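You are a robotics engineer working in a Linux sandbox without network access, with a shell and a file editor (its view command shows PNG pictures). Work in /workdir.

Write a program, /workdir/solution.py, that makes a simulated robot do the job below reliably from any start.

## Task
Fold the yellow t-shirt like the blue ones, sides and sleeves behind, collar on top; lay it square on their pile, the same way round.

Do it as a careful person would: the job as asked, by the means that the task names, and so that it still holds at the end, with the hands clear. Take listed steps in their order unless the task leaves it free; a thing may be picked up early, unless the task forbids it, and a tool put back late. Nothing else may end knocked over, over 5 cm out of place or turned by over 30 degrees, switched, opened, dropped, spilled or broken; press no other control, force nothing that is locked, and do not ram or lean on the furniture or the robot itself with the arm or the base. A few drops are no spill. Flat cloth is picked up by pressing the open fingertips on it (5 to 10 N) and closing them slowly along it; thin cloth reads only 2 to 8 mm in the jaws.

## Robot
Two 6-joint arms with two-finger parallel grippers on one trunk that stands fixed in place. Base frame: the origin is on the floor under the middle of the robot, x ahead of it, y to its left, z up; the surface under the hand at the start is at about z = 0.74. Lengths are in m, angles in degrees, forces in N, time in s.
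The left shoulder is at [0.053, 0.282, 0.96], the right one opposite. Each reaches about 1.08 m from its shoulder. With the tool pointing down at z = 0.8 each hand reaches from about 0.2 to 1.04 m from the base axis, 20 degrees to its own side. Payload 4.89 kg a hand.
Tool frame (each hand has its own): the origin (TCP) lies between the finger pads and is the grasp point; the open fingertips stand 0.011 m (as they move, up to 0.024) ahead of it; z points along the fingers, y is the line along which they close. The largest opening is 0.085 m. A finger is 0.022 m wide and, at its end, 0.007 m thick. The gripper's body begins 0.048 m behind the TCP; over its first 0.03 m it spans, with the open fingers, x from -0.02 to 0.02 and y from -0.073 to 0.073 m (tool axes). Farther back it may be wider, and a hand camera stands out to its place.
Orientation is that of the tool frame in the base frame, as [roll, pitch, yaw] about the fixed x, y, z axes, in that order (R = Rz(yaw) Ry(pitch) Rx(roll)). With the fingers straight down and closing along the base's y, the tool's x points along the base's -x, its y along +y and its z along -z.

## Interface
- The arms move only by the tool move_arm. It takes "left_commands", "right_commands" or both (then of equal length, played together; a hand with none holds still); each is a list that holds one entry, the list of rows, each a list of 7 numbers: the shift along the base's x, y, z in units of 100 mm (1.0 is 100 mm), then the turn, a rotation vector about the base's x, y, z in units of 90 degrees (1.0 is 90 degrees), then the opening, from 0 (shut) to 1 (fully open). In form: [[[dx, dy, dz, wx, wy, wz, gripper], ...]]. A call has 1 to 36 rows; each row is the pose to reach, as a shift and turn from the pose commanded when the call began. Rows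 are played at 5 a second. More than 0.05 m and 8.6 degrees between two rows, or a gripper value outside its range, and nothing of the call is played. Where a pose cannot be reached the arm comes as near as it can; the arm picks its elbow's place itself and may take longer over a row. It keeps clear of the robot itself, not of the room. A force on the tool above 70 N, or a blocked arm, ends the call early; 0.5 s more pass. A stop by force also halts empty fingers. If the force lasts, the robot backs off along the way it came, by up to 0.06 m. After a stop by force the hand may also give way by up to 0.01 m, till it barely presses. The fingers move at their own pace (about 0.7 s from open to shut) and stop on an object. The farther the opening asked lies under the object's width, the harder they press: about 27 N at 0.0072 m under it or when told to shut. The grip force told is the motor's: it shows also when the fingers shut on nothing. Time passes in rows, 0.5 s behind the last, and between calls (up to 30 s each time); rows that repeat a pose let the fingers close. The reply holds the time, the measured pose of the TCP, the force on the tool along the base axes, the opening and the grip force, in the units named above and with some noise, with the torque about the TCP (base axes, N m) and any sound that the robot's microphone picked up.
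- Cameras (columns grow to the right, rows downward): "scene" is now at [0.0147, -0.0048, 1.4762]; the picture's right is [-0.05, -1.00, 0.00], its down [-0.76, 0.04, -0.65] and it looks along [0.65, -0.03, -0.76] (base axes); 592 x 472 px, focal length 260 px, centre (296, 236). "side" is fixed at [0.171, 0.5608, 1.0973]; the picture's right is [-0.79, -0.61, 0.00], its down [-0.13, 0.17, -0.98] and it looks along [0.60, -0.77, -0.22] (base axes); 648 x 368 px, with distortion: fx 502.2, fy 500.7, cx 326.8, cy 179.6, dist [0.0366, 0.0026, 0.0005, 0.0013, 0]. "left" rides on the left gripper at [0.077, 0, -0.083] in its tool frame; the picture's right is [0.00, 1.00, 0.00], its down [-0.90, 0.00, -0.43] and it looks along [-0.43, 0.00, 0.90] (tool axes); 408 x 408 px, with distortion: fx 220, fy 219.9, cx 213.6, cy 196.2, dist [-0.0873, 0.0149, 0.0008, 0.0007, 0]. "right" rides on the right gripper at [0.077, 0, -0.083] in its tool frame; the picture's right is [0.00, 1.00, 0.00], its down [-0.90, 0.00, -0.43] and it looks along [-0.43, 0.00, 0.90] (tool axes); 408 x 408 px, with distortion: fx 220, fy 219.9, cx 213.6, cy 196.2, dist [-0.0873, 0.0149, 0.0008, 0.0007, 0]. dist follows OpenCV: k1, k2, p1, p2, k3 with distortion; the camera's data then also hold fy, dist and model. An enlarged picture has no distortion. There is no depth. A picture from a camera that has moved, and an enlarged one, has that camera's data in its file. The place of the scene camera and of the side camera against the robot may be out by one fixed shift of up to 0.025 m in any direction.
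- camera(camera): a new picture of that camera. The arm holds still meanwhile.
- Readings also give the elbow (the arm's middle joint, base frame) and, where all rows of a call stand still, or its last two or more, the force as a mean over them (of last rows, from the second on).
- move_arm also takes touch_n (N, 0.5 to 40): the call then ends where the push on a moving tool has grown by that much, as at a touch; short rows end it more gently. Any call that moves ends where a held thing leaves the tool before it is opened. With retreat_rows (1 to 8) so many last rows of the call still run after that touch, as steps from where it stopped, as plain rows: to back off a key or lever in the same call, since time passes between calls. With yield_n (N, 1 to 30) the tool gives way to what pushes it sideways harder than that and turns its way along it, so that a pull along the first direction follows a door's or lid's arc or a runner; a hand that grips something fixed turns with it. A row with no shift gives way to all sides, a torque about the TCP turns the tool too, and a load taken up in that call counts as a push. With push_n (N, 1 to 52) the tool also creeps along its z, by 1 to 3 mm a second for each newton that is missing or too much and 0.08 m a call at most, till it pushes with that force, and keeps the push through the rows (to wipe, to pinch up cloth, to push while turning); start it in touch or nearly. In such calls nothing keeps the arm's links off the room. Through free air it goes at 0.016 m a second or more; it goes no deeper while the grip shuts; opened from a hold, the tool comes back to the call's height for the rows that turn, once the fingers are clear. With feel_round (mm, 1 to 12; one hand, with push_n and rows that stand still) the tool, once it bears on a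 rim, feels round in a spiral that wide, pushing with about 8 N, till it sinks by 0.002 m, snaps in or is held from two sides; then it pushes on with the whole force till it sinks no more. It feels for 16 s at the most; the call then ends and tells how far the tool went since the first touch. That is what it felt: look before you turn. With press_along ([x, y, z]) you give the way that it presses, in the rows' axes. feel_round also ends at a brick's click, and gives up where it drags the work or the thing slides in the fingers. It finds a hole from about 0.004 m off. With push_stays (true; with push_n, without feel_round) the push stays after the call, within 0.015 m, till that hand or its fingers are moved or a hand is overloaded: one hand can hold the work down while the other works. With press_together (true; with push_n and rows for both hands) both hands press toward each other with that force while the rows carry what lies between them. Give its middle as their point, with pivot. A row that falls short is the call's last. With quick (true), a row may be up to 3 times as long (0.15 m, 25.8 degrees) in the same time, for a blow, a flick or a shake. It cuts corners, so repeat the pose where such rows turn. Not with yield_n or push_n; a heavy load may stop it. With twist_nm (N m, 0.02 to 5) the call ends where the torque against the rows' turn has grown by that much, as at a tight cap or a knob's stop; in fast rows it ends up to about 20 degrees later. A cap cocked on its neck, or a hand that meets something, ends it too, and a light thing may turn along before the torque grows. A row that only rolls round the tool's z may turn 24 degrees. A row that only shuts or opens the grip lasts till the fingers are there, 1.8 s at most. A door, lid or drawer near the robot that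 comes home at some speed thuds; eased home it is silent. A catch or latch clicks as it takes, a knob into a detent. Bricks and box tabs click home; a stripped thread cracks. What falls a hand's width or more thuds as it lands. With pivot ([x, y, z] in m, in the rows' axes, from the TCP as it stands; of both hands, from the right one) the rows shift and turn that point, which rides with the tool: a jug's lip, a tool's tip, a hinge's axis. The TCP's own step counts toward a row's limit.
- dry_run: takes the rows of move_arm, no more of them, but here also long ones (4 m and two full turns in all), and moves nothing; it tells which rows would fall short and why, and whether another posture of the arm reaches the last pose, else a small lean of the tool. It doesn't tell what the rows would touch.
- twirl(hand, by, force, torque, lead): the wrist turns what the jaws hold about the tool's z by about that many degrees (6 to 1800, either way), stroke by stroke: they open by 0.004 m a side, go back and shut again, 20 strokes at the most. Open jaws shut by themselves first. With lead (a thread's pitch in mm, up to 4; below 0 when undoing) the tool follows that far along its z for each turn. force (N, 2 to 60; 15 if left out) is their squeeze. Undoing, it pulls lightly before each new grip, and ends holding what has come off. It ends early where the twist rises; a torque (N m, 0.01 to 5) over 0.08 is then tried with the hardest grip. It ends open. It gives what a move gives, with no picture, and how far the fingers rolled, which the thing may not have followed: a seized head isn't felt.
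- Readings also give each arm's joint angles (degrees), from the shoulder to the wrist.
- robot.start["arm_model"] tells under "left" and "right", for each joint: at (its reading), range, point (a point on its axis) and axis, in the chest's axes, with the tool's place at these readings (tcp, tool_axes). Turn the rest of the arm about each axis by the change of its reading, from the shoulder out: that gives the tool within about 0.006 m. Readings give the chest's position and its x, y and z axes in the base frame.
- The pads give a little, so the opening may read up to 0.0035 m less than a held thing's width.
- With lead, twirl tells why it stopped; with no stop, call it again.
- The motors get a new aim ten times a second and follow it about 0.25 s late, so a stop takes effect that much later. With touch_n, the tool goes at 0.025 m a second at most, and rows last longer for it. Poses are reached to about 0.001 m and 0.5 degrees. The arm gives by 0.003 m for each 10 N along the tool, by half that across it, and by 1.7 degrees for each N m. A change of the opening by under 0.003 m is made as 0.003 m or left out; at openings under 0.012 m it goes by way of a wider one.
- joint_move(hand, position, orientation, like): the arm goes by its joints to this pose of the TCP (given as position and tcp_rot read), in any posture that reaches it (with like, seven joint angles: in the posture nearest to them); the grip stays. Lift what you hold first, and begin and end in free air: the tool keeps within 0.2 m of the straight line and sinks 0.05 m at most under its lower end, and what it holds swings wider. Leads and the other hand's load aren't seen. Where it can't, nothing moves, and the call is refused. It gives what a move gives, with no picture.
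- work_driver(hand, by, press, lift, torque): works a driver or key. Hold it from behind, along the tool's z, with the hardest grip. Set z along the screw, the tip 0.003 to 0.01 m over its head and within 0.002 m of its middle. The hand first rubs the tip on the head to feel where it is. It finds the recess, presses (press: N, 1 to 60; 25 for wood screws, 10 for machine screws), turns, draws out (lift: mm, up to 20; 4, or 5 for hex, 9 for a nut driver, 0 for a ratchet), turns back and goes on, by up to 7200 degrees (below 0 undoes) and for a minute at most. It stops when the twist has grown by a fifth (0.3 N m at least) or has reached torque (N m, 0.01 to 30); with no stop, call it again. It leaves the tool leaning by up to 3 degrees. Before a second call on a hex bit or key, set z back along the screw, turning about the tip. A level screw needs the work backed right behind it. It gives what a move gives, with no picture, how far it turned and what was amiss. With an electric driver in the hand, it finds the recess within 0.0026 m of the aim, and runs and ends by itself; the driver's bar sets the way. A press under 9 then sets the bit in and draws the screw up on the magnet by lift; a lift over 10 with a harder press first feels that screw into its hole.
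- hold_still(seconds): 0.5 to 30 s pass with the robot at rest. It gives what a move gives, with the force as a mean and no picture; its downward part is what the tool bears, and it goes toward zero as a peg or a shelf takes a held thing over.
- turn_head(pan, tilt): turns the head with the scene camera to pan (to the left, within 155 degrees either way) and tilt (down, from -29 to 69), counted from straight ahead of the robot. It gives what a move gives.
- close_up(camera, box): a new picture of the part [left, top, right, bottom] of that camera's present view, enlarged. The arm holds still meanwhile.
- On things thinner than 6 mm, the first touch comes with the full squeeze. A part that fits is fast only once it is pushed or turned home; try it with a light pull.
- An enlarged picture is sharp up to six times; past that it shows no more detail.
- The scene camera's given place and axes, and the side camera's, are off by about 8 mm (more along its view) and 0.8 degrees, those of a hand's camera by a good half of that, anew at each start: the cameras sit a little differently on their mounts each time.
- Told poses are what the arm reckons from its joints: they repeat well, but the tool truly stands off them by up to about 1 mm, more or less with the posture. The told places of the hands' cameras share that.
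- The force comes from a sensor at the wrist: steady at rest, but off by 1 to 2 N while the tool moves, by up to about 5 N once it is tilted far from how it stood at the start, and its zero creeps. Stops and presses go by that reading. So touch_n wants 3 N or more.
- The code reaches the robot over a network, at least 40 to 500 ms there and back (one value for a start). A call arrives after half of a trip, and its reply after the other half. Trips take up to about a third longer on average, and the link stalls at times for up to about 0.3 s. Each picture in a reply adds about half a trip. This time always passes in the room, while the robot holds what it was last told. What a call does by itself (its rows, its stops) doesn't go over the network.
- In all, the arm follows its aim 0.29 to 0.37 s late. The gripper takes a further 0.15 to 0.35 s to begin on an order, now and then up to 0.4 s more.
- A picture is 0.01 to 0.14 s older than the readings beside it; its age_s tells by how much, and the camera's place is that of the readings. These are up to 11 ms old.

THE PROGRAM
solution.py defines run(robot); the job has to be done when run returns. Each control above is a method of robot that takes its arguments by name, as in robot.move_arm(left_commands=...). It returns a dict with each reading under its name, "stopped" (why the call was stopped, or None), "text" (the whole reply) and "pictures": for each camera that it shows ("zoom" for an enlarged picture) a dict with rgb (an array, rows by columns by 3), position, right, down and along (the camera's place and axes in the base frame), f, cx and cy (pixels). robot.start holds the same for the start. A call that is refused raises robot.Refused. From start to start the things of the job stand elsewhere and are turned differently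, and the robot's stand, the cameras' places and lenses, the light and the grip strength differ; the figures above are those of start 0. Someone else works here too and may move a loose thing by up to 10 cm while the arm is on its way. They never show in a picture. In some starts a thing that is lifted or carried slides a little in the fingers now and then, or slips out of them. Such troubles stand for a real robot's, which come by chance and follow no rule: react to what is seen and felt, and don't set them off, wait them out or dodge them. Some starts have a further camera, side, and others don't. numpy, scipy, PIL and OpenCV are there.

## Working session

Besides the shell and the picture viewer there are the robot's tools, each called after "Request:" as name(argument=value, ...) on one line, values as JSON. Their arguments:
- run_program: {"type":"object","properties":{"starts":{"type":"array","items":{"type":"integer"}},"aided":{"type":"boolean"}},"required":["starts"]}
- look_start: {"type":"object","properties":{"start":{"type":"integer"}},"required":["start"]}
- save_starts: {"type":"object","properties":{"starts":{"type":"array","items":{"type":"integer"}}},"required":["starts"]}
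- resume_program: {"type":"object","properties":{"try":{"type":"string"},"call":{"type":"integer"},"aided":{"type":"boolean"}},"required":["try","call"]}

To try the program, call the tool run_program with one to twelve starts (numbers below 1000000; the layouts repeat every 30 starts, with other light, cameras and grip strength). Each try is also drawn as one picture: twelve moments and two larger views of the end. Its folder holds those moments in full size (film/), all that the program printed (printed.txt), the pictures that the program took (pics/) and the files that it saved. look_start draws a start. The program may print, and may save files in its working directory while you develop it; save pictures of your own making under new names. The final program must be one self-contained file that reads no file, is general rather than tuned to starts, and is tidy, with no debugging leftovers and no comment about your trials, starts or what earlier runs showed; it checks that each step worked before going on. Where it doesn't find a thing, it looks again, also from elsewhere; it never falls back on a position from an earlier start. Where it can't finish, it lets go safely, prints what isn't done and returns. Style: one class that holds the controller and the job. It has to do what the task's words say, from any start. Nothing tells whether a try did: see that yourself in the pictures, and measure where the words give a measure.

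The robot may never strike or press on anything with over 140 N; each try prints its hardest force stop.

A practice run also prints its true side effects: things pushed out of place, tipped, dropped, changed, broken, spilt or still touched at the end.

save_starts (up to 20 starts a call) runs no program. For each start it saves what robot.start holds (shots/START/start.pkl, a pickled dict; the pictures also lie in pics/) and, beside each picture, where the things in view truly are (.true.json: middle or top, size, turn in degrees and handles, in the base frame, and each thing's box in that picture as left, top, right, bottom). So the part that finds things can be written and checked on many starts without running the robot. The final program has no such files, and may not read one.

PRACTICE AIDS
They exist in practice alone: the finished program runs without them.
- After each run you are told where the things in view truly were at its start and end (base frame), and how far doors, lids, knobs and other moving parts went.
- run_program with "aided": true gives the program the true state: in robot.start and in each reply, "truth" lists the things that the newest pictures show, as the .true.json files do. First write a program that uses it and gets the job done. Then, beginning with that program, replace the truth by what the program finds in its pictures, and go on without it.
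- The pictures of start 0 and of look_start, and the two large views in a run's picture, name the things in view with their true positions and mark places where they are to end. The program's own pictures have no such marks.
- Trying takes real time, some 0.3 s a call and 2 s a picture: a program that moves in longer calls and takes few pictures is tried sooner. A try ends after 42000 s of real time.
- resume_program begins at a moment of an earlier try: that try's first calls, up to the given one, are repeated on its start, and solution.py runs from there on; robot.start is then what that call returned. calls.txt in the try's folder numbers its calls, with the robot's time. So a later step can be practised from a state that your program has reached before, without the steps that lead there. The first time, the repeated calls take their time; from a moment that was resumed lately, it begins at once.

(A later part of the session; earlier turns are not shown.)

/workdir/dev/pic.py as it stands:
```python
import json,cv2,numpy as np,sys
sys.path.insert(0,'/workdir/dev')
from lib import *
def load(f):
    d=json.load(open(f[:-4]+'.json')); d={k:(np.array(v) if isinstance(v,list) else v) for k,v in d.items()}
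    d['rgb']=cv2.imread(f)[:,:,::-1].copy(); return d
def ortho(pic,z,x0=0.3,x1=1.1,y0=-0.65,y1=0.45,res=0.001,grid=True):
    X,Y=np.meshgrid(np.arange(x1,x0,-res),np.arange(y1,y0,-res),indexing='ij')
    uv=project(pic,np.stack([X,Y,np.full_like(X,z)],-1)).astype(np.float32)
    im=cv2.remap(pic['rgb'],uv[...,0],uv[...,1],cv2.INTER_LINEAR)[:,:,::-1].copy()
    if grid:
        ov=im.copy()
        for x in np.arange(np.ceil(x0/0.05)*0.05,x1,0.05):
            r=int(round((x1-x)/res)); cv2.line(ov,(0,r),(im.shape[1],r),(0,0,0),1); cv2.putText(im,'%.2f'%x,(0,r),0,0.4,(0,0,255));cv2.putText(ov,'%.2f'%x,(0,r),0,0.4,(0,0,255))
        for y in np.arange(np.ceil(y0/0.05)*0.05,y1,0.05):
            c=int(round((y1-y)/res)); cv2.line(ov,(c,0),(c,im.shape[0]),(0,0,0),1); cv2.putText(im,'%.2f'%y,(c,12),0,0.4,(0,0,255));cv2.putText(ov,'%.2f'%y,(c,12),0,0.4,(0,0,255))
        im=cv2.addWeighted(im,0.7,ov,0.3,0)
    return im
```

```bash
cd /workdir; cat dev/build.sh; echo ----; cat dev/hooks.py; echo ----; cat dev/var.py; echo ----; cat dev/lay.py; echo ---; cat dev/e6.py; echo ---; cat dev/crop.py; echo ---; cat dev/ev2.py; ls runs
```

```text
#!/bin/bash
cd /workdir; cat dev/main.py dev/hooks.py dev/lay.py dev/var.py > solution.py
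----


import json, time
def log(*a):
    with open('log.txt','a') as f: print(*a,file=f)
def r3(x): return np.round(x,3).tolist()
class Dev(ShirtFolder):
    def __init__(s,robot):
        super().__init__(robot); s.t0=time.time(); s.n=0; s.lay_no=None
        T=robot.start.get('truth')
        if T:
            T=T if isinstance(T,list) else T['things']; y=[x for x in T if 'yellow' in x['name']][0]; c=np.array(y['own_corners']); o=(c[0]+c[1])/2
            s.lay_no=int(np.argmin([np.linalg.norm(np.array(l[0])-o) for l in LAY]))
            var=VAR.get(s.lay_no,{}); s.__dict__.update(var); log('layout',s.lay_no,var)
    def truth(s,tag):
        r=s.robot.camera(camera='scene'); T=r.get('truth')
        if T:
            T=T if isinstance(T,list) else T['things']
            log('T',tag,json.dumps([x for x in T if 'shirt' in x['name']]))
    def say(s,tag):
        l=s.state
        log(tag,'t=%.1f wall=%.0f'%(l['time_s'],time.time()-s.t0),*[f"{h[0]}:{r3(s.pose(h)[0])} F{l[h+'_ft_force'][2]} w{l[h+'_grip_width']}" for h in HANDS],(l['stopped'] or '')[:120],*[k+str(v)[:100] for k,v in l.items() if 'reach' in k])
    def save(s,name,pic):
        s.n+=1; cv2.imwrite(f'v_{name}.png',pic['rgb'][:,:,::-1]); json.dump({k:(v.tolist() if hasattr(v,'tolist') else v) for k,v in pic.items() if k!='rgb'},open(f'v_{name}.json','w'))
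    def side(s,name):
        if 'side' in s.robot.start['pictures']:
            try:
                pic=s.robot.start['pictures']['side']; P=(s.pose('left')[0]+s.pose('right')[0])/2-0.05*UP; d=P-pic['position']; z=d@pic['along']
                u=pic['f']*(d@pic['right'])/z+pic['cx']; v=pic['f']*(d@pic['down'])/z+pic['cy']; H,W=pic['rgb'].shape[:2]; w=min(W,0.55*pic['f']/z)/2; h=w*H/W
                u=np.clip(u,w,W-w); v=np.clip(v,h,H-h)
                s.save(name,s.robot.close_up(camera='side',box=[int(u-w),int(v-h),int(u+w),int(v+h)])['pictures']['zoom'])
            except Exception as e: log('side',e)
    def play(s,paths,**o):
        r=super().play(paths,**o)
        if not r or o or any(s.opening[h]==0 for h in paths): s.say('play %d %s %s'%(len(list(paths.values())[0]),o,r))
        return r
    def peer(s,*a):
        s.pic=super().peer(*a); return s.pic
    def zoom(s,*a):
        s.zpic=super().zoom(*a); return s.zpic
    def calibrate(s):
        super().calibrate(); log('errors',{k:r3(v*1000) for k,v in s.errors.items()})
    def box(s,tag,b): log(tag,'c',r3(b.centre[:2]),'yaw %.1f L %.3f W %.3f span %.3f'%(heading(b.axis),b.length,b.width,b.span)); np.save(f'o_{tag}.npy',b.outline)
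    def measure_pile(s,*a):
        super().measure_pile(*a); s.np_=getattr(s,'np_',0)+1; s.box(f'pile{s.np_}',s.pile); log(' top %.4f'%s.pile.top); s.save(f'pile{s.np_}',s.pic)
    def measure_packet(s,*a):
        super().measure_packet(*a); s.nk=getattr(s,'nk',0)+1; s.box(f'packet{s.nk}',s.packet); s.save(f'packet{s.nk}',s.pic); s.truth(f'packet{s.nk}')
        s.save(f'packet{s.nk}s',ShirtFolder.zoom(s,s.packet.centre,0.6 if s.packet.length>0.3 else 0.42))
    def measure_shirt(s,o):
        super().measure_shirt(o); t=s.shirt; log('shirt',r3(t.origin[:2]),'yaw %.1f L %.3f W %.3f'%(t.yaw,t.length,t.width),{k:r3(v[:2]) for k,v in t.cuffs.items()}); s.truth('start')
    def track_shirt(s):
        o=super().track_shirt(); t=s.shirt; s.nt=getattr(s,'nt',0)+1; log('track',r3(t.origin[:2]),'yaw %.1f'%t.yaw); s.save(f'track{s.nt}',s.zpic); np.save(f'o_track{s.nt}.npy',(o-t.origin)@turn(UP,t.yaw)); return o
    def moved(s,colour,*a):
        r=super().moved(colour,*a); s.nm=getattr(s,'nm',0)+1; log('moved',colour,r); s.save(f'moved{s.nm}',s.zpic)
        if colour=='blue': s.side('hang')
        return r
    def choose(s,*a):
        w=super().choose(*a); log('way',r3(w)); return w
    def feasible(s,*a):
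        robot=s.robot
        class Tap:
            def dry_run(_,**k):
                r=robot.dry_run(**k)
                if 'every row is in reach' not in r['text']: log('dry',r['text'][-260:].replace('\n',' '))
                return r
        s.robot=Tap()
        try: return super().feasible(*a)
        finally: s.robot=robot
    def let_go(s,hands,opening=0.026):
        if opening==0.034: s.side('laid'); s.save('laids',ShirtFolder.zoom(s,s.pile.centre,0.5))
        super().let_go(hands,opening)
    def check(s):
        try: super().check()
        finally:
            s.save('end',s.pic); px=s.contour(s.pic,'yellow')
            if px is not None: s.box('end',s.oblong(s.ground('right',s.pic,px,s.pile.top+0.01),s.pile.axis))
            s.park(0*UP-0.2*LEFT); s.save('ends',ShirtFolder.zoom(s,s.pile.centre+0.05*UP,0.42)); s.truth('end')
def run(robot):
    d=Dev(robot)
    if MODE=='survey': d.survey(); d.track_shirt(); d.say('done')
    else: d.work(); d.say('done')
----
MODE='all'
VAR={9:dict(HEM_ALLOWANCE=0.001,SLEEVE_ALLOWANCE=0.007),20:dict(HEM_ALLOWANCE=0.001,SLEEVE_ALLOWANCE=0.007),17:dict(HALF_ALLOWANCE=0.014),11:dict(HALF_ALLOWANCE=0.014)}
----
LAY=[([0.459, -0.031, 0.74], 1.1, [0.623, -0.402, 0.771], -90.0), ([0.417, -0.055, 0.74], -2.0, [0.599, -0.444, 0.771], -83.0), ([0.424, -0.061, 0.74], 1.9, [0.518, -0.435, 0.771], -90.0), ([0.466, 0.073, 0.74], 6.5, [0.591, -0.302, 0.771], -90.0), ([0.477, -0.084, 0.74], 0.8, [0.553, -0.51, 0.771], -90.0), ([0.488, 0.107, 0.74], -3.2, [0.539, -0.294, 0.771], -84.0), ([0.486, 0.086, 0.74], 4.9, [0.612, -0.283, 0.771], -80.0), ([0.473, 0.069, 0.74], -0.3, [0.705, -0.352, 0.771], -94.0), ([0.423, -0.048, 0.74], 0.9, [0.579, -0.456, 0.771], -88.0), ([0.374, -0.034, 0.74], -4.0, [0.507, -0.428, 0.771], -91.0), ([0.407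, -0.13, 0.74], 6.5, [0.547, -0.491, 0.771], -83.0), ([0.439, 0.1, 0.74], 1.8, [0.595, -0.292, 0.771], -82.0), ([0.412, -0.007, 0.74], -1.0, [0.628, -0.397, 0.771], -95.0), ([0.481, -0.116, 0.74], 4.5, [0.585, -0.471, 0.771], -88.0), ([0.42, 0.002, 0.74], -1.6, [0.563, -0.36, 0.771], -89.0), ([0.417, -0.014, 0.74], 1.4, [0.611, -0.4, 0.771], -92.0), ([0.461, -0.006, 0.74], -0.7, [0.545, -0.353, 0.771], -94.0), ([0.382, -0.032, 0.74], -5.4, [0.5, -0.422, 0.771], -84.0), ([0.447, 0.049, 0.74], 0.3, [0.582, -0.336, 0.771], -88.0), ([0.37, -0.082, 0.74], 3.6, [0.646, -0.466, 0.771], -90.0), ([0.45, -0.092, 0.74], -4.4, [0.541, -0.473, 0.771], -91.0), ([0.457, -0.048, 0.74], 0.1, [0.562, -0.422, 0.771], -77.0), ([0.408, -0.035, 0.74], -0.6, [0.543, -0.438, 0.771], -88.0), ([0.464, -0.107, 0.74], 0.5, [0.56, -0.492, 0.771], -83.0), ([0.431, -0.047, 0.74], -4.4, [0.543, -0.452, 0.771], -95.0), ([0.417, -0.038, 0.74], -5.4, [0.604, -0.447, 0.771], -91.0), ([0.431, 0.002, 0.74], 0.9, [0.543, -0.388, 0.771], -87.0), ([0.462, 0.081, 0.74], 2.2, [0.674, -0.304, 0.771], -92.0), ([0.442, -0.074, 0.74], -7.2, [0.497, -0.484, 0.771], -96.0), ([0.408, -0.03, 0.74], 2.2, [0.535, -0.366, 0.771], -90.0)]
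---
def park(b,y):
    b.go(left=(V(0.55,y+0.3,0.92),DOWN),right=(V(0.55,y-0.3,0.92),DOWN),step=0.048,turn=8.4)
def snap(b,name,cam,P,size):
    try:
        z=b.zoom(cam,P,size); cv2.imwrite(f'v_{name}_{cam}.png',z['rgb'][:,:,::-1])
        import json; json.dump({k:(v.tolist() if hasattr(v,'tolist') else v) for k,v in z.items() if k!='rgb'},open(f'v_{name}_{cam}.json','w'))
    except Exception as e: log('snap',name,e)
def both(b,name,P,size): snap(b,name,'scene',P,size); snap(b,name,'side',P,size)
def truth(b):
    r=b.r.camera(camera='scene'); T=r['truth']; T=T if isinstance(T,list) else T['things']
    y=[x for x in T if 'yellow' in x['name']][0]; log(y); b.last['truth']=T
    return y,T
def side_fold(b,K,o,yaw,sd,cuff,tilt):
    G,A,m,drag,pitch=side_plan(b,K,o,yaw,sd,cuff,tilt)
    scoop(b,G,0.04)
    P={h:arc(tip(b,h),R,n,A,m,14,tilt,0.8,0.012 if sd<0 else 0.015,drag=drag,pitch=pitch) for h,(p,R,n) in G.items()}
    b.play({h:q+[q[-1]]+free_path(*q[-1][:2]) for h,q in P.items()}); sayt(b,'over')
def packet(b,guess):
    t,T=truth(b); cs=np.array(t['corners']); cs[:,2]=0.74; neck=np.array(t['neck']); neck[2]=0.74
    o=np.argsort(-cs@guess); E=cs[o[:2]].mean(0); e=cs[o[0]]-cs[o[1]]; a=np.cross(e,UP); a/=np.linalg.norm(a); a*=np.sign(a@guess)
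    log('packet L %.3f W %.3f'%((E-neck)@a,np.linalg.norm(e)),a)
    return E,a,T
def run(robot):
    b=Bot(robot); K=Kin(robot.start['arm_model']); o,yaw=frame(b)
    s=int(np.argmin([np.linalg.norm(V(*l[0])-o) for l in LAY])); var=VAR[s]; log(var); print(var)
    tilt,cuff,turn,beta=var
    side_fold(b,K,o,yaw,-1,cuff,tilt)
    park(b,o[1]); snap(b,'1','scene',o+V(0.22,0,0),0.65)
    t,_=truth(b); cs=np.array(t['own_corners']); c0=cs[np.argmax(cs[:2,1])]
    a=np.array(t['neck'])-c0; yaw=np.degrees(np.arctan2(a[1],a[0])+np.arctan2(0.1665,0.4345)); o=c0-rz(yaw)@V(0,0.1665,0);o[2]=0.74
    side_fold(b,K,o,yaw,1,cuff,tilt)
    park(b,o[1]); both(b,'2',o+V(0.22,0,0),0.65); truth(b)
    o,yaw=frame(b); u=rz(yaw)[:,0]
    G,A,drag,_=half_plan(b,K,o,yaw)
    scoop(b,G,0.04,z=0.006)
    P={h:half_path(tip(b,h),G[h][1],u,A,drag,30) for h in G}
    b.play({h:q+[q[-1]]+free_path(*q[-1][:2]) for h,q in P.items()}); sayt(b,'halved')
    park(b,o[1]); both(b,'3',A+u*0.11,0.42)
    E,a,T=packet(b,-u); C=E-a*0.11; v=np.cross(UP,a); kind,force=turn; h='right'
    if kind in'uv':
        R=np.column_stack([v,a,-UP]) if kind=='u' else np.column_stack([a,-v,-UP])
        if kind=='u': R=np.column_stack([-v,-a,-UP])
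        P0=C+a*(0.02 if kind=='u' else 0); piv=C; drift=0*a
    else:
        R=np.column_stack([a,-v,-UP]); P0=E-a*0.022; piv=C-a*0.02
    if np.linalg.det(R)<0: R[:,1]*=-1
    b.go(right=(P0+UP*0.07,R,1),step=0.048,turn=8.4); b.go(right=(P0+UP*0.03,),n=2)
    for i in range(4):
        b.go(right=(None,),n=4,push_n=force); sayt(b,'press')
        if b.last['right_ft_force'][2]>force*0.5: break
    p=b.pos(h); path=[(piv+rz(180*i/22)@(p-piv),rz(180*i/22)@R,1) for i in range(1,23)]
    b.play({h:path[:11]},push_n=force); log(b.last['right_ft_force'],b.last['right_moment']); both(b,'4',C,0.42)
    z=b.pos(h)[2]; b.play({h:[(V(p[0],p[1],z),R,g) for p,R,g in path[11:]]},push_n=force); sayt(b,'turned')
    b.go(right=(b.pos(h)+UP*0.08,),n=3)
    b.go(right=(V(0.6,C[1]-0.25,0.9),rz(90)@DOWN),step=0.048,turn=8.4); both(b,'5',C,0.42)
    E,a,T=packet(b,-a)
    pile=max([x for x in T+list(robot.start['truth']) if 'blue' in x['name']],key=lambda x:x['centre'][2]+0.001*(x in T))
    pu=rz(pile['yaw']+90)[:,0]; N0=np.array(pile['centre'])-pu*0.1145; N0[2]=0.782
    G=carry_grips(E,a,beta,0.03,0.055,8)
    for tl in(35,25,15,5):
        P,k0,k1=carry_path(K,{h:p-n*0.025+UP*0.004 for h,(p,R,n) in G.items()},G,E,a,N0,pu,(40,tl))
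        if ok(b,{h:[(tcp(G[h][0]+UP*z,G[h][1]),G[h][1],0) for z in(0.06,0)]+q+free_path(*q[-1][:2]) for h,q in P.items()}): break
    log('tl',tl)
    scoop(b,G,0.055,z=0.014); both(b,'6',E,0.35)
    P,k0,k1=carry_path(K,{h:tip(b,h) for h in G},G,E,a,N0,pu,(40,tl))
    b.play({h:q[:k0] for h,q in P.items()}); sayt(b,'lifted'); both(b,'7',(tip(b,'left')+tip(b,'right'))/2-UP*0.1,0.5)
    b.play({h:q[k0:k1+7] for h,q in P.items()}); sayt(b,'landing'); both(b,'8',N0+pu*0.15+UP*0.05,0.5)
    b.play({h:q[k1+7:] for h,q in P.items()}); sayt(b,'laid'); both(b,'9',N0+pu*0.11,0.42)
    let_go(b,G,0.4)
    b.go(left=(V(0.55,N0[1]+0.45,0.95),DOWN),right=(N0+pu*0.2+UP*0.25,DOWN,1),step=0.048,turn=8.4)
    both(b,'A',N0+pu*0.11,0.42); snap(b,'A','right',N0+pu*0.11,0.42); truth(b)
VAR={0:(35,.55,('u',5),(45,30)),1:(35,.75,('v',5),(45,0)),2:(20,.55,('u',10),(60,30)),3:(20,.75,('t',5),(0,0)),
     8:(35,.55,('t',8),(45,30)),9:(20,.75,('u',3),(45,30)),11:(10,.75,('v',10),(0,0)),12:(35,.75,('t',3),(30,30)),
     14:(35,.9,('u',5),(0,0)),15:(20,.9,('v',3),(45,30)),22:(35,.55,('u',15),(60,30)),29:(10,.55,('t',5),(45,30))}
---
"""ortho crops of saved hand pictures: crop.py RUN names starts size cols"""
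import sys,glob,os;sys.path.insert(0,'/workdir/dev')
from pic import *
import main
run=sys.argv[1]; st=sys.argv[3].split(',') if sys.argv[3]!='all' else sorted((d.split('start')[-1] for d in glob.glob(f'/workdir/runs/{run}_start*')),key=int)
N=int(sys.argv[4]); ims=[]
for s in st:
    for n in sys.argv[2].split(','):
        f=f'/workdir/runs/{run}_start{s}/v_{n}.png'; im=np.zeros((N,N,3),np.uint8)
        if os.path.exists(f):
            p=load(f)
            if p['rgb'].shape[0]==p['rgb'].shape[1] and 'dist' in p:
                o=np.load(f'/workdir/runs/{run}_start{s}/o_{n}.npy'); c=(o.min(0)+o.max(0))/2; h=max(0.16,np.ptp(o[:,0])/2+0.02)
                im=cv2.resize(ortho(p,c[2],c[0]-h,c[0]+h,c[1]-h,c[1]+h,2*h/N,grid=False),(N,N))
            else:
                a=p['rgb'][:,:,::-1]; k=min(a.shape[:2]); y,x=(a.shape[0]-k)//2,(a.shape[1]-k)//2; im=cv2.resize(a[y:y+k,x:x+k],(N,N),interpolation=cv2.INTER_AREA)
        cv2.putText(im,f'{s}:{n}',(3,14),0,0.5,(0,0,255),1); ims.append(im)
cols=int(sys.argv[5])
while len(ims)%cols: ims.append(np.zeros((N,N,3),np.uint8))
cv2.imwrite('/workdir/dev/m.png',np.vstack([np.hstack(ims[i:i+cols]) for i in range(0,len(ims),cols)]))
---
import sys,glob,json,numpy as np
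from scipy.spatial.transform import Rotation
def rz(d): return Rotation.from_euler('z',d,degrees=True).as_matrix()
for d in sorted(glob.glob(f'/workdir/runs/{sys.argv[1]}_start*'),key=lambda d:int(d.split('start')[-1])):
    L=[l for l in open(d+'/log.txt') if l.startswith('T end')]
    if not L: print(d,'no end'); continue
    T=json.loads(L[-1][6:]); y=T[0]; p=T[1]; R=rz(p['yaw']+90); c=np.array(p['centre'])
    f=lambda x:np.int32(np.round(((np.array(x)-c)@R)[...,:2]*1000)).tolist()
    o=(np.load(d+'/o_end.npy')-c)@R*1000
    print(d[-3:],'corners',f(y['corners']),'own',f(y['own_corners']),'neck',f(y['neck']),'top',y['top_z'],'open',y['lies_open'],'seen',np.int32(o.min(0)[:2]),np.int32(o.max(0)[:2]))
002_start1
004_start0
005_start0
006_start17
006_start19
006_start22
006_start9
007_start0
007_start1
007_start10
007_start17
007_start2
007_start22
007_start3
007_start4
007_start5
007_start7
007_start8
007_start9
008_start0
009_start0
010_start0
010_start1
010_start11
010_start12
010_start14
010_start15
010_start2
010_start22
010_start29
010_start3
010_start8
010_start9
011_start34
011_start35
011_start36
011_start37
011_start39
011_start40
011_start41
011_start43
011_start48
011_start49
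011_start53
011_start58
012_start34
012_start35
012_start36
012_start37
012_start39
012_start40
012_start41
012_start43
012_start48
012_start49
012_start53
012_start58
013_start0
013_start1
013_start2
013_start3
013_start4
013_start5
014_start64
014_start65
014_start66
014_start69
014_start70
014_start71
014_start73
014_start77
014_start79
014_start80
014_start83
014_start88
```

```bash
cd /workdir; sed -n 280,320p dev/main.py; python dev/ev2.py 014; python dev/crop.py 014 end all 400 4; cp dev/m.png dev/m1.png; python dev/crop.py 014 packet2,packet3 all 300 6; cp dev/m.png dev/m2.png
```

```text
                view = self.peer(self.middle(outline) + shift, yaw)
                seen = self.contour(view, 'yellow')
                if seen is not None:
                    seen = seen[self.unhidden(view, seen)][::4]
                    views += [(view, seen)] if len(seen) else []

            def misfit(errors, scale):
                reference = self.ground('scene', picture, pixels, TABLE + 0.002, errors[:6])
                normals = np.cross(np.roll(reference, 4, axis=0) - np.roll(reference, -4, axis=0), UP)
                normals /= np.linalg.norm(normals, axis=1, keepdims=True) + 1e-9
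                points = np.vstack([self.ground('right', *view, TABLE + 0.002, errors[6:]) for view in views])
                nearest = cKDTree(reference).query(points)[1]
                gaps = np.sum((points - reference[nearest]) * normals[nearest], axis=1)
                spread = np.repeat([0.02, 0.015, 0.005, 0.008], 3)
                return np.r_[np.arctan(gaps / scale) * scale, 0.002 * errors / spread]

            errors = np.zeros(12)
            if len(views) > 2:
                for scale in (0.03, 0.008, 0.003):
                    fit = least_squares(misfit, errors, args=(scale,), x_scale=0.01, max_nfev=15)
                    errors = fit.x
                if np.percentile(np.abs(fit.fun), 75) < 0.002:
                    self.errors = {'scene': errors[:6], 'right': errors[6:]}
                    return
        raise RuntimeError('the cameras do not agree on where the shirt lies')

    @staticmethod
    def align(model, outline, origin, yaw):
        """Origin and yaw, searched round the given ones, that lay the model's points on an outline; and the misfit."""
        tree = cKDTree(outline[:, :2])
        model = model[::max(1, len(model) // 120)]

        def gaps(pose):
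            return tree.query((model @ turn(UP, pose[2]).T)[:, :2] + pose[:2])[0]

        steps = np.linspace(-0.12, 0.12, 13)
        guesses = np.array([*origin[:2], yaw]) + np.array(list(product(steps, steps, range(-24, 25, 8))))
        best = min(guesses, key=lambda pose: np.minimum(gaps(pose), 0.025).mean())
        for scale in (0.01, 0.003):
            best = least_squares(gaps, best, loss='cauchy', f_scale=scale, x_scale=(0.01, 0.01, 2)).x
        return at_height(best, origin[2]), best[2], np.percentile(gaps(best), 75)
t64 corners [[-109, -80], [100, -103], [104, 89], [-97, 89]] own [[81, 41], [75, -32], [30, -2], [34, -49]] neck [111, -12] top 0.811 open 0.29 seen [-116 -105] [120  93]
t65 corners [[-105, 84], [-99, -90], [110, -102], [107, 89]] own [[76, 71], [74, -53], [39, -14], [38, -37]] neck [120, -11] top 0.816 open 0.3 seen [-110 -111] [125  95]
t66 corners [[-103, 85], [-96, -87], [109, -94], [100, 105]] own [[90, 65], [90, -54], [38, 40], [39, -38]] neck [116, 6] top 0.813 open 0.29 seen [-108  -97] [123 107]
t69 corners [[-104, -81], [105, -91], [104, 91], [-107, 81]] own [[82, 53], [76, -45], [38, 49], [30, -48]] neck [111, 0] top 0.815 open 0.28 seen [-114  -97] [117  98]
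t70 corners [[-98, 89], [-103, -85], [101, -111], [108, 89]] own [[83, 57], [78, -49], [49, 27], [43, -50]] neck [116, -12] top 0.814 open 0.3 seen [-113 -109] [122  97]
t71 corners [[-98, 85], [-104, -88], [107, -111], [113, 88]] own [[79, 89], [73, -51], [45, 31], [46, -40]] neck [120, -13] top 0.815 open 0.32 seen [-113 -107] [126 112]
t73 corners [[-95, 96], [-97, -88], [109, -91], [107, 100]] own [[77, 43], [92, -59], [37, 41], [39, -41]] neck [119, 10] top 0.81 open 0.3 seen [-110  -99] [125 103]
t77 corners [[-102, 89], [-98, -87], [114, -86], [107, 97]] own [[75, 49], [75, -55], [33, 47], [33, -41]] neck [118, 6] top 0.81 open 0.3 seen [-114  -99] [124 102]
t79 corners [[-101, 82], [-98, -84], [103, -108], [99, 100]] own [[87, 48], [91, -55], [47, 35], [53, -40]] neck [118, -8] top 0.815 open 0.3 seen [-107 -106] [126  98]
t80 corners [[-105, 89], [-99, -82], [114, -81], [97, 101]] own [[83, 43], [83, -50], [34, 59], [15, -35]] neck [115, 11] top 0.813 open 0.29 seen [-113  -92] [126 100]
t83 corners [[-101, 81], [-105, -87], [98, -110], [114, 90]] own [[89, 36], [79, -68], [29, 17], [49, -1]] neck [118, -13] top 0.814 open 0.3 seen [-112 -109] [126  99]
t88 corners [[-103, -80], [105, -102], [97, 107], [-99, 89]] own [[87, 47], [86, -74], [51, 18], [38, -41]] neck [116, 9] top 0.813 open 0.31 seen [-111 -105] [124 106]
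```

View /workdir/dev/m1.png

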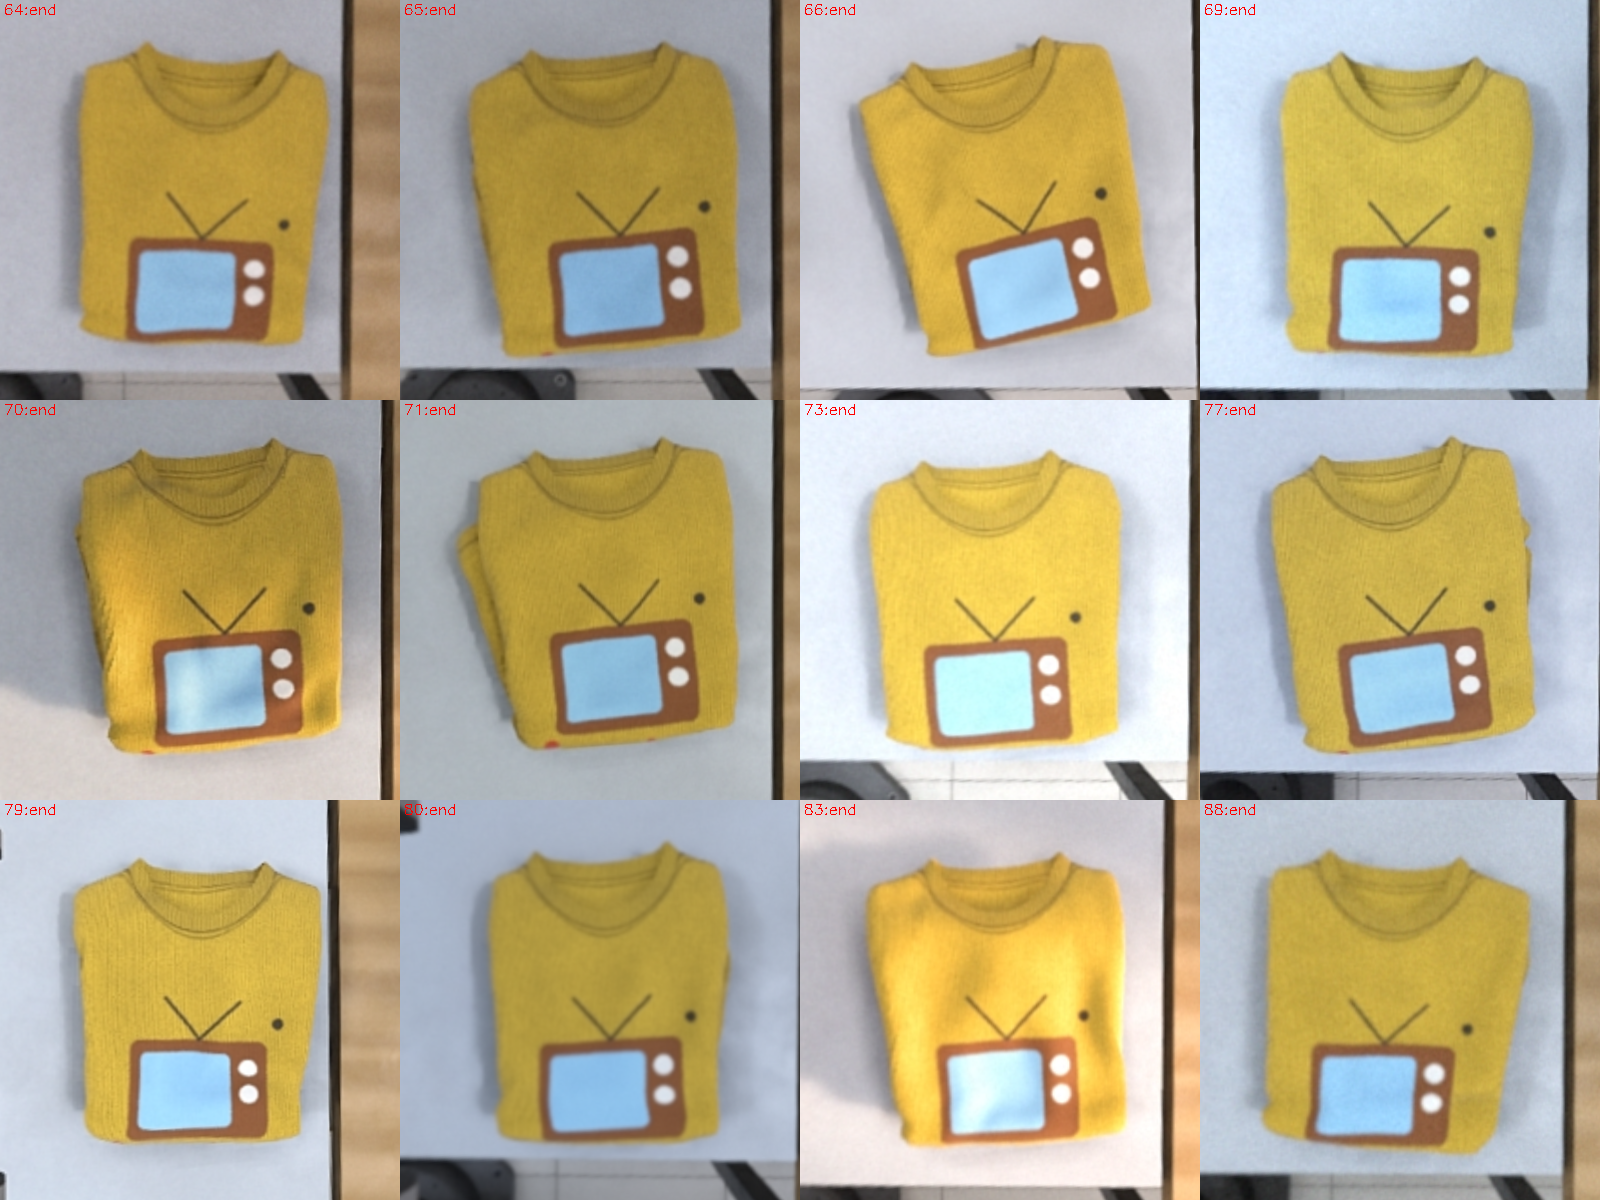

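View /workdir/dev/m2.png

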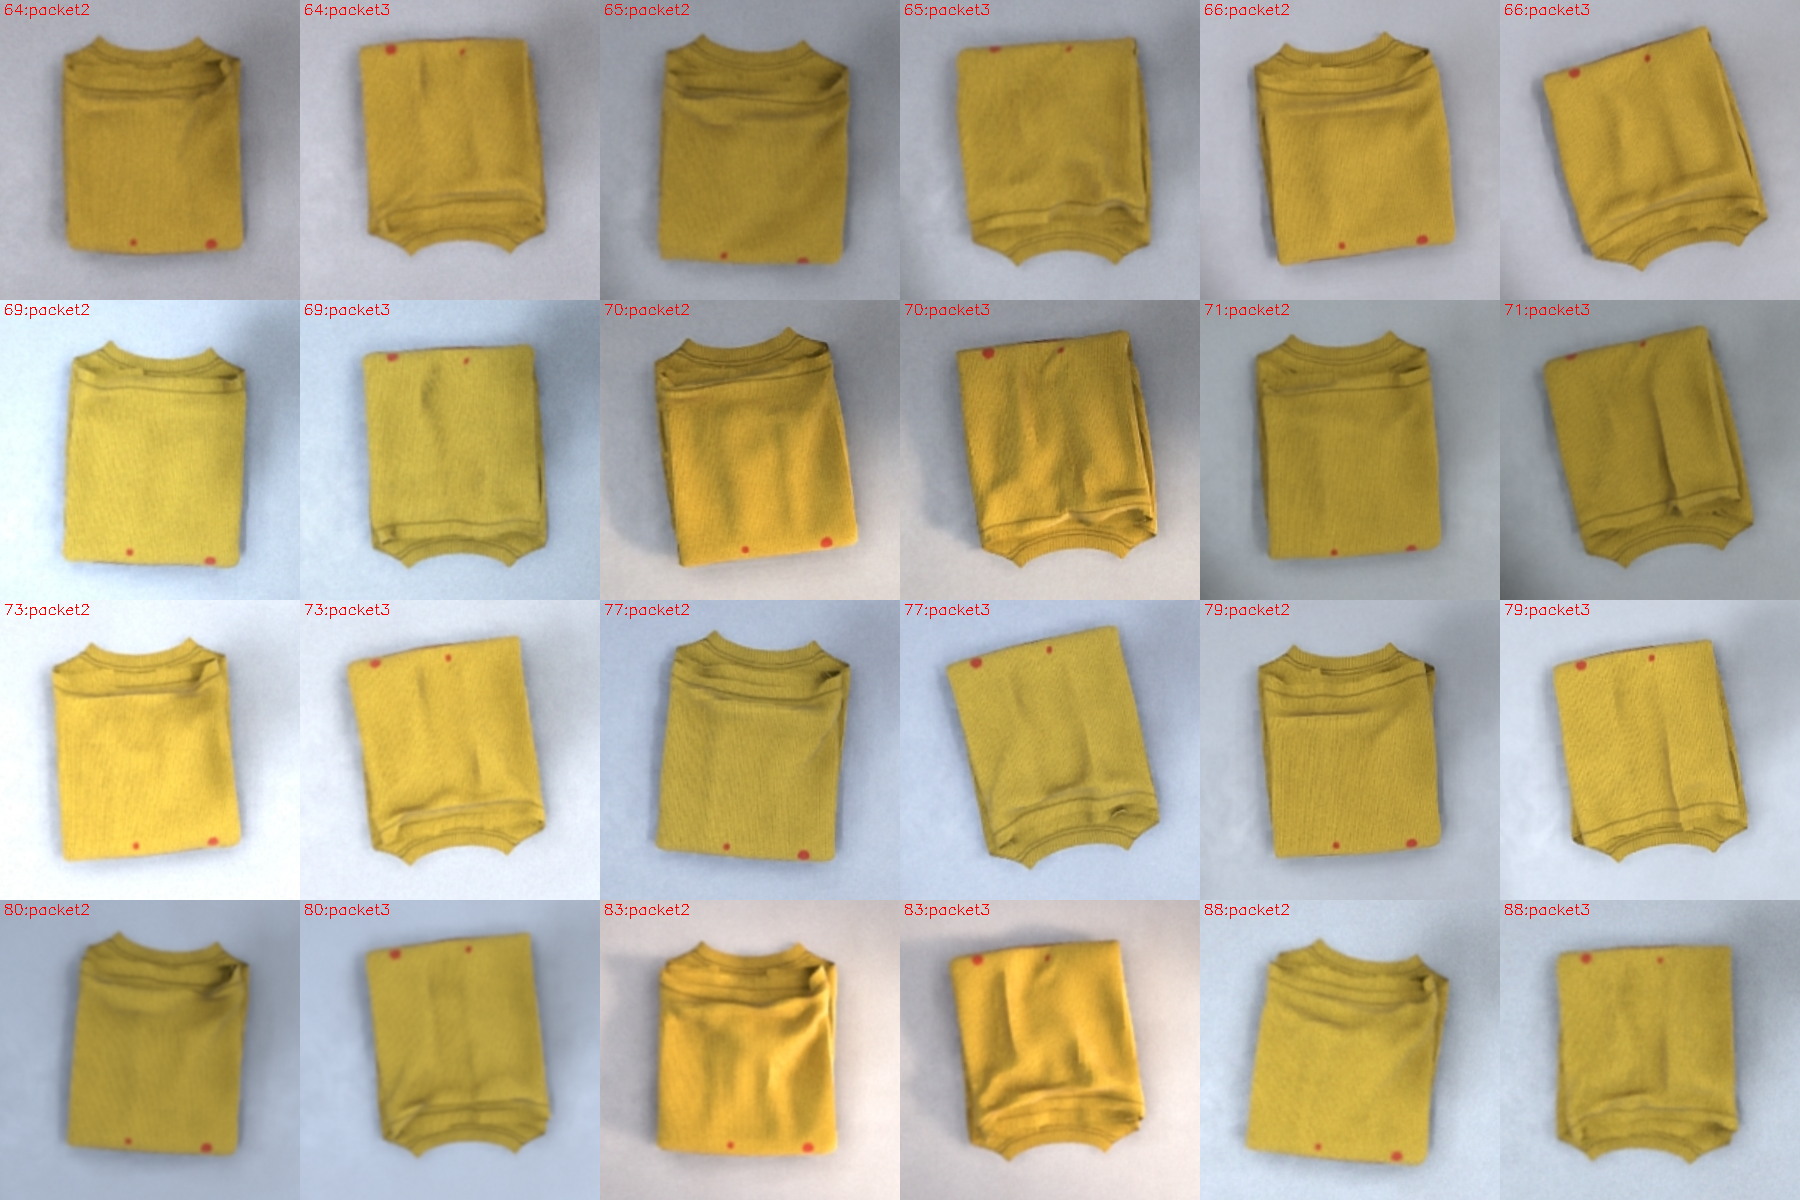

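```bash
cd /workdir; cat > /tmp/m1.py <<'E'
import cv2,numpy as np
rows=[]
for s in (3,8,12,29):
    ims=[]
    for n in ('3_scene','4_scene','5_scene','A_right'):
        a=cv2.imread(f'runs/010_start{s}/v_{n}.png')
        if a is None: a=np.zeros((400,400,3),np.uint8)
        k=min(a.shape[:2]); y,x=(a.shape[0]-k)//2,(a.shape[1]-k)//2
        a=cv2.resize(a[y:y+k,x:x+k],(400,400),interpolation=cv2.INTER_AREA); cv2.putText(a,f'{s}:{n}',(3,14),0,0.5,(0,0,255),1); ims.append(a)
    rows.append(np.hstack(ims))
cv2.imwrite('dev/m.png',np.vstack(rows))
E
python /tmp/m1.py; for s in 3 8 12 29; do echo == $s; grep -a -E "packet|press|turned" runs/010_start$s/log.txt | cut -c1-220; done; cat /tmp/t.py; cat /tmp/a1.py
```

```text
== 3
packet L 0.203 W 0.176 [-0.98529524 -0.17086045  0.        ]
press t=63.5 wall=1745 l:z0.9194 F0.1 w0.0256 r:z0.7648 F1.4 w0.0848 
press t=65.2 wall=1811 l:z0.9194 F0.2 w0.0256 r:z0.762 F2.4 w0.0851 
press t=66.8 wall=1889 l:z0.9194 F0.2 w0.0256 r:z0.7603 F4.1 w0.0851 
turned t=73.6 wall=2225 l:z0.9194 F0.1 w0.0256 r:z0.7598 F4.8 w0.0858 
packet L 0.203 W 0.176 [ 0.99137655  0.13104403 -0.        ]
== 8
packet L 0.209 W 0.176 [-1.  0.  0.]
press t=56.9 wall=1674 l:z0.9204 F0.6 w0.0252 r:z0.7642 F2.5 w0.0853 
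press t=58.5 wall=1734 l:z0.9205 F0.6 w0.0252 r:z0.7608 F5.5 w0.0853 
turned t=64.8 wall=2103 l:z0.9205 F0.6 w0.0252 r:z0.759 F7.8 w0.0864 
packet L 0.204 W 0.178 [ 0.9997476  -0.02246624  0.        ]
== 12
packet L 0.200 W 0.185 [-0.99986854  0.01621408 -0.        ]
press t=60.3 wall=1686 l:z0.9197 F0.4 w0.0256 r:z0.7665 F1.3 w0.0851 
press t=61.9 wall=1743 l:z0.9197 F0.2 w0.0256 r:z0.7648 F1.6 w0.0851 
turned t=68.6 wall=2096 l:z0.9198 F0.4 w0.0256 r:z0.7609 F3.2 w0.0851 
packet L 0.202 W 0.181 [ 0.99447514 -0.10497238  0.        ]
== 29
packet L 0.199 W 0.171 [-0.99712269 -0.07580465  0.        ]
press t=58.1 wall=1708 l:z0.921 F0.2 w0.0255 r:z0.7629 F2.1 w0.0851 
press t=59.6 wall=1767 l:z0.921 F0.4 w0.0255 r:z0.7615 F3.5 w0.0851 
turned t=65.8 wall=2148 l:z0.921 F0.4 w0.0255 r:z0.7594 F5.2 w0.0858 
packet L 0.200 W 0.173 [ 0.99993318  0.01155992 -0.        ]
import sys;sys.path[:0]=['/workdir','/workdir/dev']
import solution,numpy as np,time
from scipy.spatial.distance import cdist
from fake2 import Fake
F=solution.ShirtFolder
old=F.choose
def margins(self,P):
    A={h:[self.posture(h,t,a) for t,a,_ in p+self.release(p[-1])] for h,p in P.items()}
    L,R=A['left'],A['right']
    return [min(a.slack for a in L+R),max(a.slack for a in L+R),min(min(cdist(a.wrist,b.upper).min(),cdist(b.wrist,a.upper).min()) for a,b in zip(L,R)),min(cdist(a.wrist,b.wrist).min() for a,b in zip(L,R))]
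out=[]
og=F.carry_grips
def cg(self):
    g=og(self); out.append('grip %d'%(1000*min(self.posture(h,t+0.06*solution.UP,a).slack for h,((t,a,_),_) in g.items()))); return g
F.carry_grips=cg
def choose(self,grips,paths,ways):
    ways=list(ways); starts={h:self.shut(g) for h,g in grips.items()}; t=time.time()
    try:
        w=old(self,grips,paths,ways); out.append('%-14s %s %.1fs'%(np.round(w,2).tolist(),np.int32(np.array(margins(self,paths(starts,*w)))*1000),time.time()-t)); return w
    except RuntimeError:
        for w in ways[::len(ways)//8]: print(w,np.round(margins(self,paths(starts,*w)),3))
        raise
F.choose=choose
for n in sys.argv[1:]:
    out.clear(); f=Fake(int(n)); solution.run(f); print(n,' | '.join(out),flush=True)
import sys,glob,json,re,numpy as np;sys.path[:0]=['/workdir/dev']
from main import *
F=ShirtFolder
for d in sorted(glob.glob('/workdir/runs/014_start*'))+[f'/workdir/runs/012_start{s}' for s in (36,37,41,43,48,49)]:
    log=open(d+'/log.txt').read().split('\n')
    T=json.loads([l for l in log if l.startswith('T end')][-1][6:]); y=T[0]; p=T[1]; R=turn(UP,p['yaw']+90); c=np.array(p['centre'])
    neck=(np.array(y['neck'])-c)@R
    pl=[l for l in log if re.match(r'packet\d',l)][-1].split(); name=pl[0]; yaw=float(pl[pl.index('yaw')+1])
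    P=F.oblong(np.load(f'{d}/o_{name}.npy'),turn(UP,yaw)[:,0]); out=-P.axis; left=np.cross(UP,out)
    e=[F.edge(P,out,s*0.065) for s in (1,-1)]; skew=(e[0]-e[1])@out
    t=json.loads([l for l in log if l.startswith('T '+name)][-1].split(' ',2)[2])[0]
    nk=(np.array(t['neck'])-P.centre)@left
    i=max(k for k,l in enumerate(log) if l.startswith("play 9 {'push_n': 7}")); v=[np.array(eval(x)) for x in re.findall(r'[lr]:(\[.*?\])',log[i])]; w=re.findall(r' w(0\.\d+)',log[i])
    O=(P.outline-P.centre)@np.column_stack([out,left]); tips=[O[(s*O[:,1]>0.02)][np.argmin(O[(s*O[:,1]>0.02)][:,0])] for s in (1,-1)]
    way=[l for l in log if l.startswith('way')][-1]
    print(d[-2:],'neck y %3.0f'%(neck[1]*1000),'| fold skew %4.1f'%(skew*1000),'true neck off %4.1f'%(nk*1000),'tips mid %4.1f tips skew %4.1f'%((tips[0][1]+tips[1][1])*500,(tips[0][0]-tips[1][0])*1000),'hands skew %4.1f'%((v[0]-v[1])@out*1000),w,way,'swing %.0f'%((p['yaw']+90-heading(out)+180)%360-180))
```

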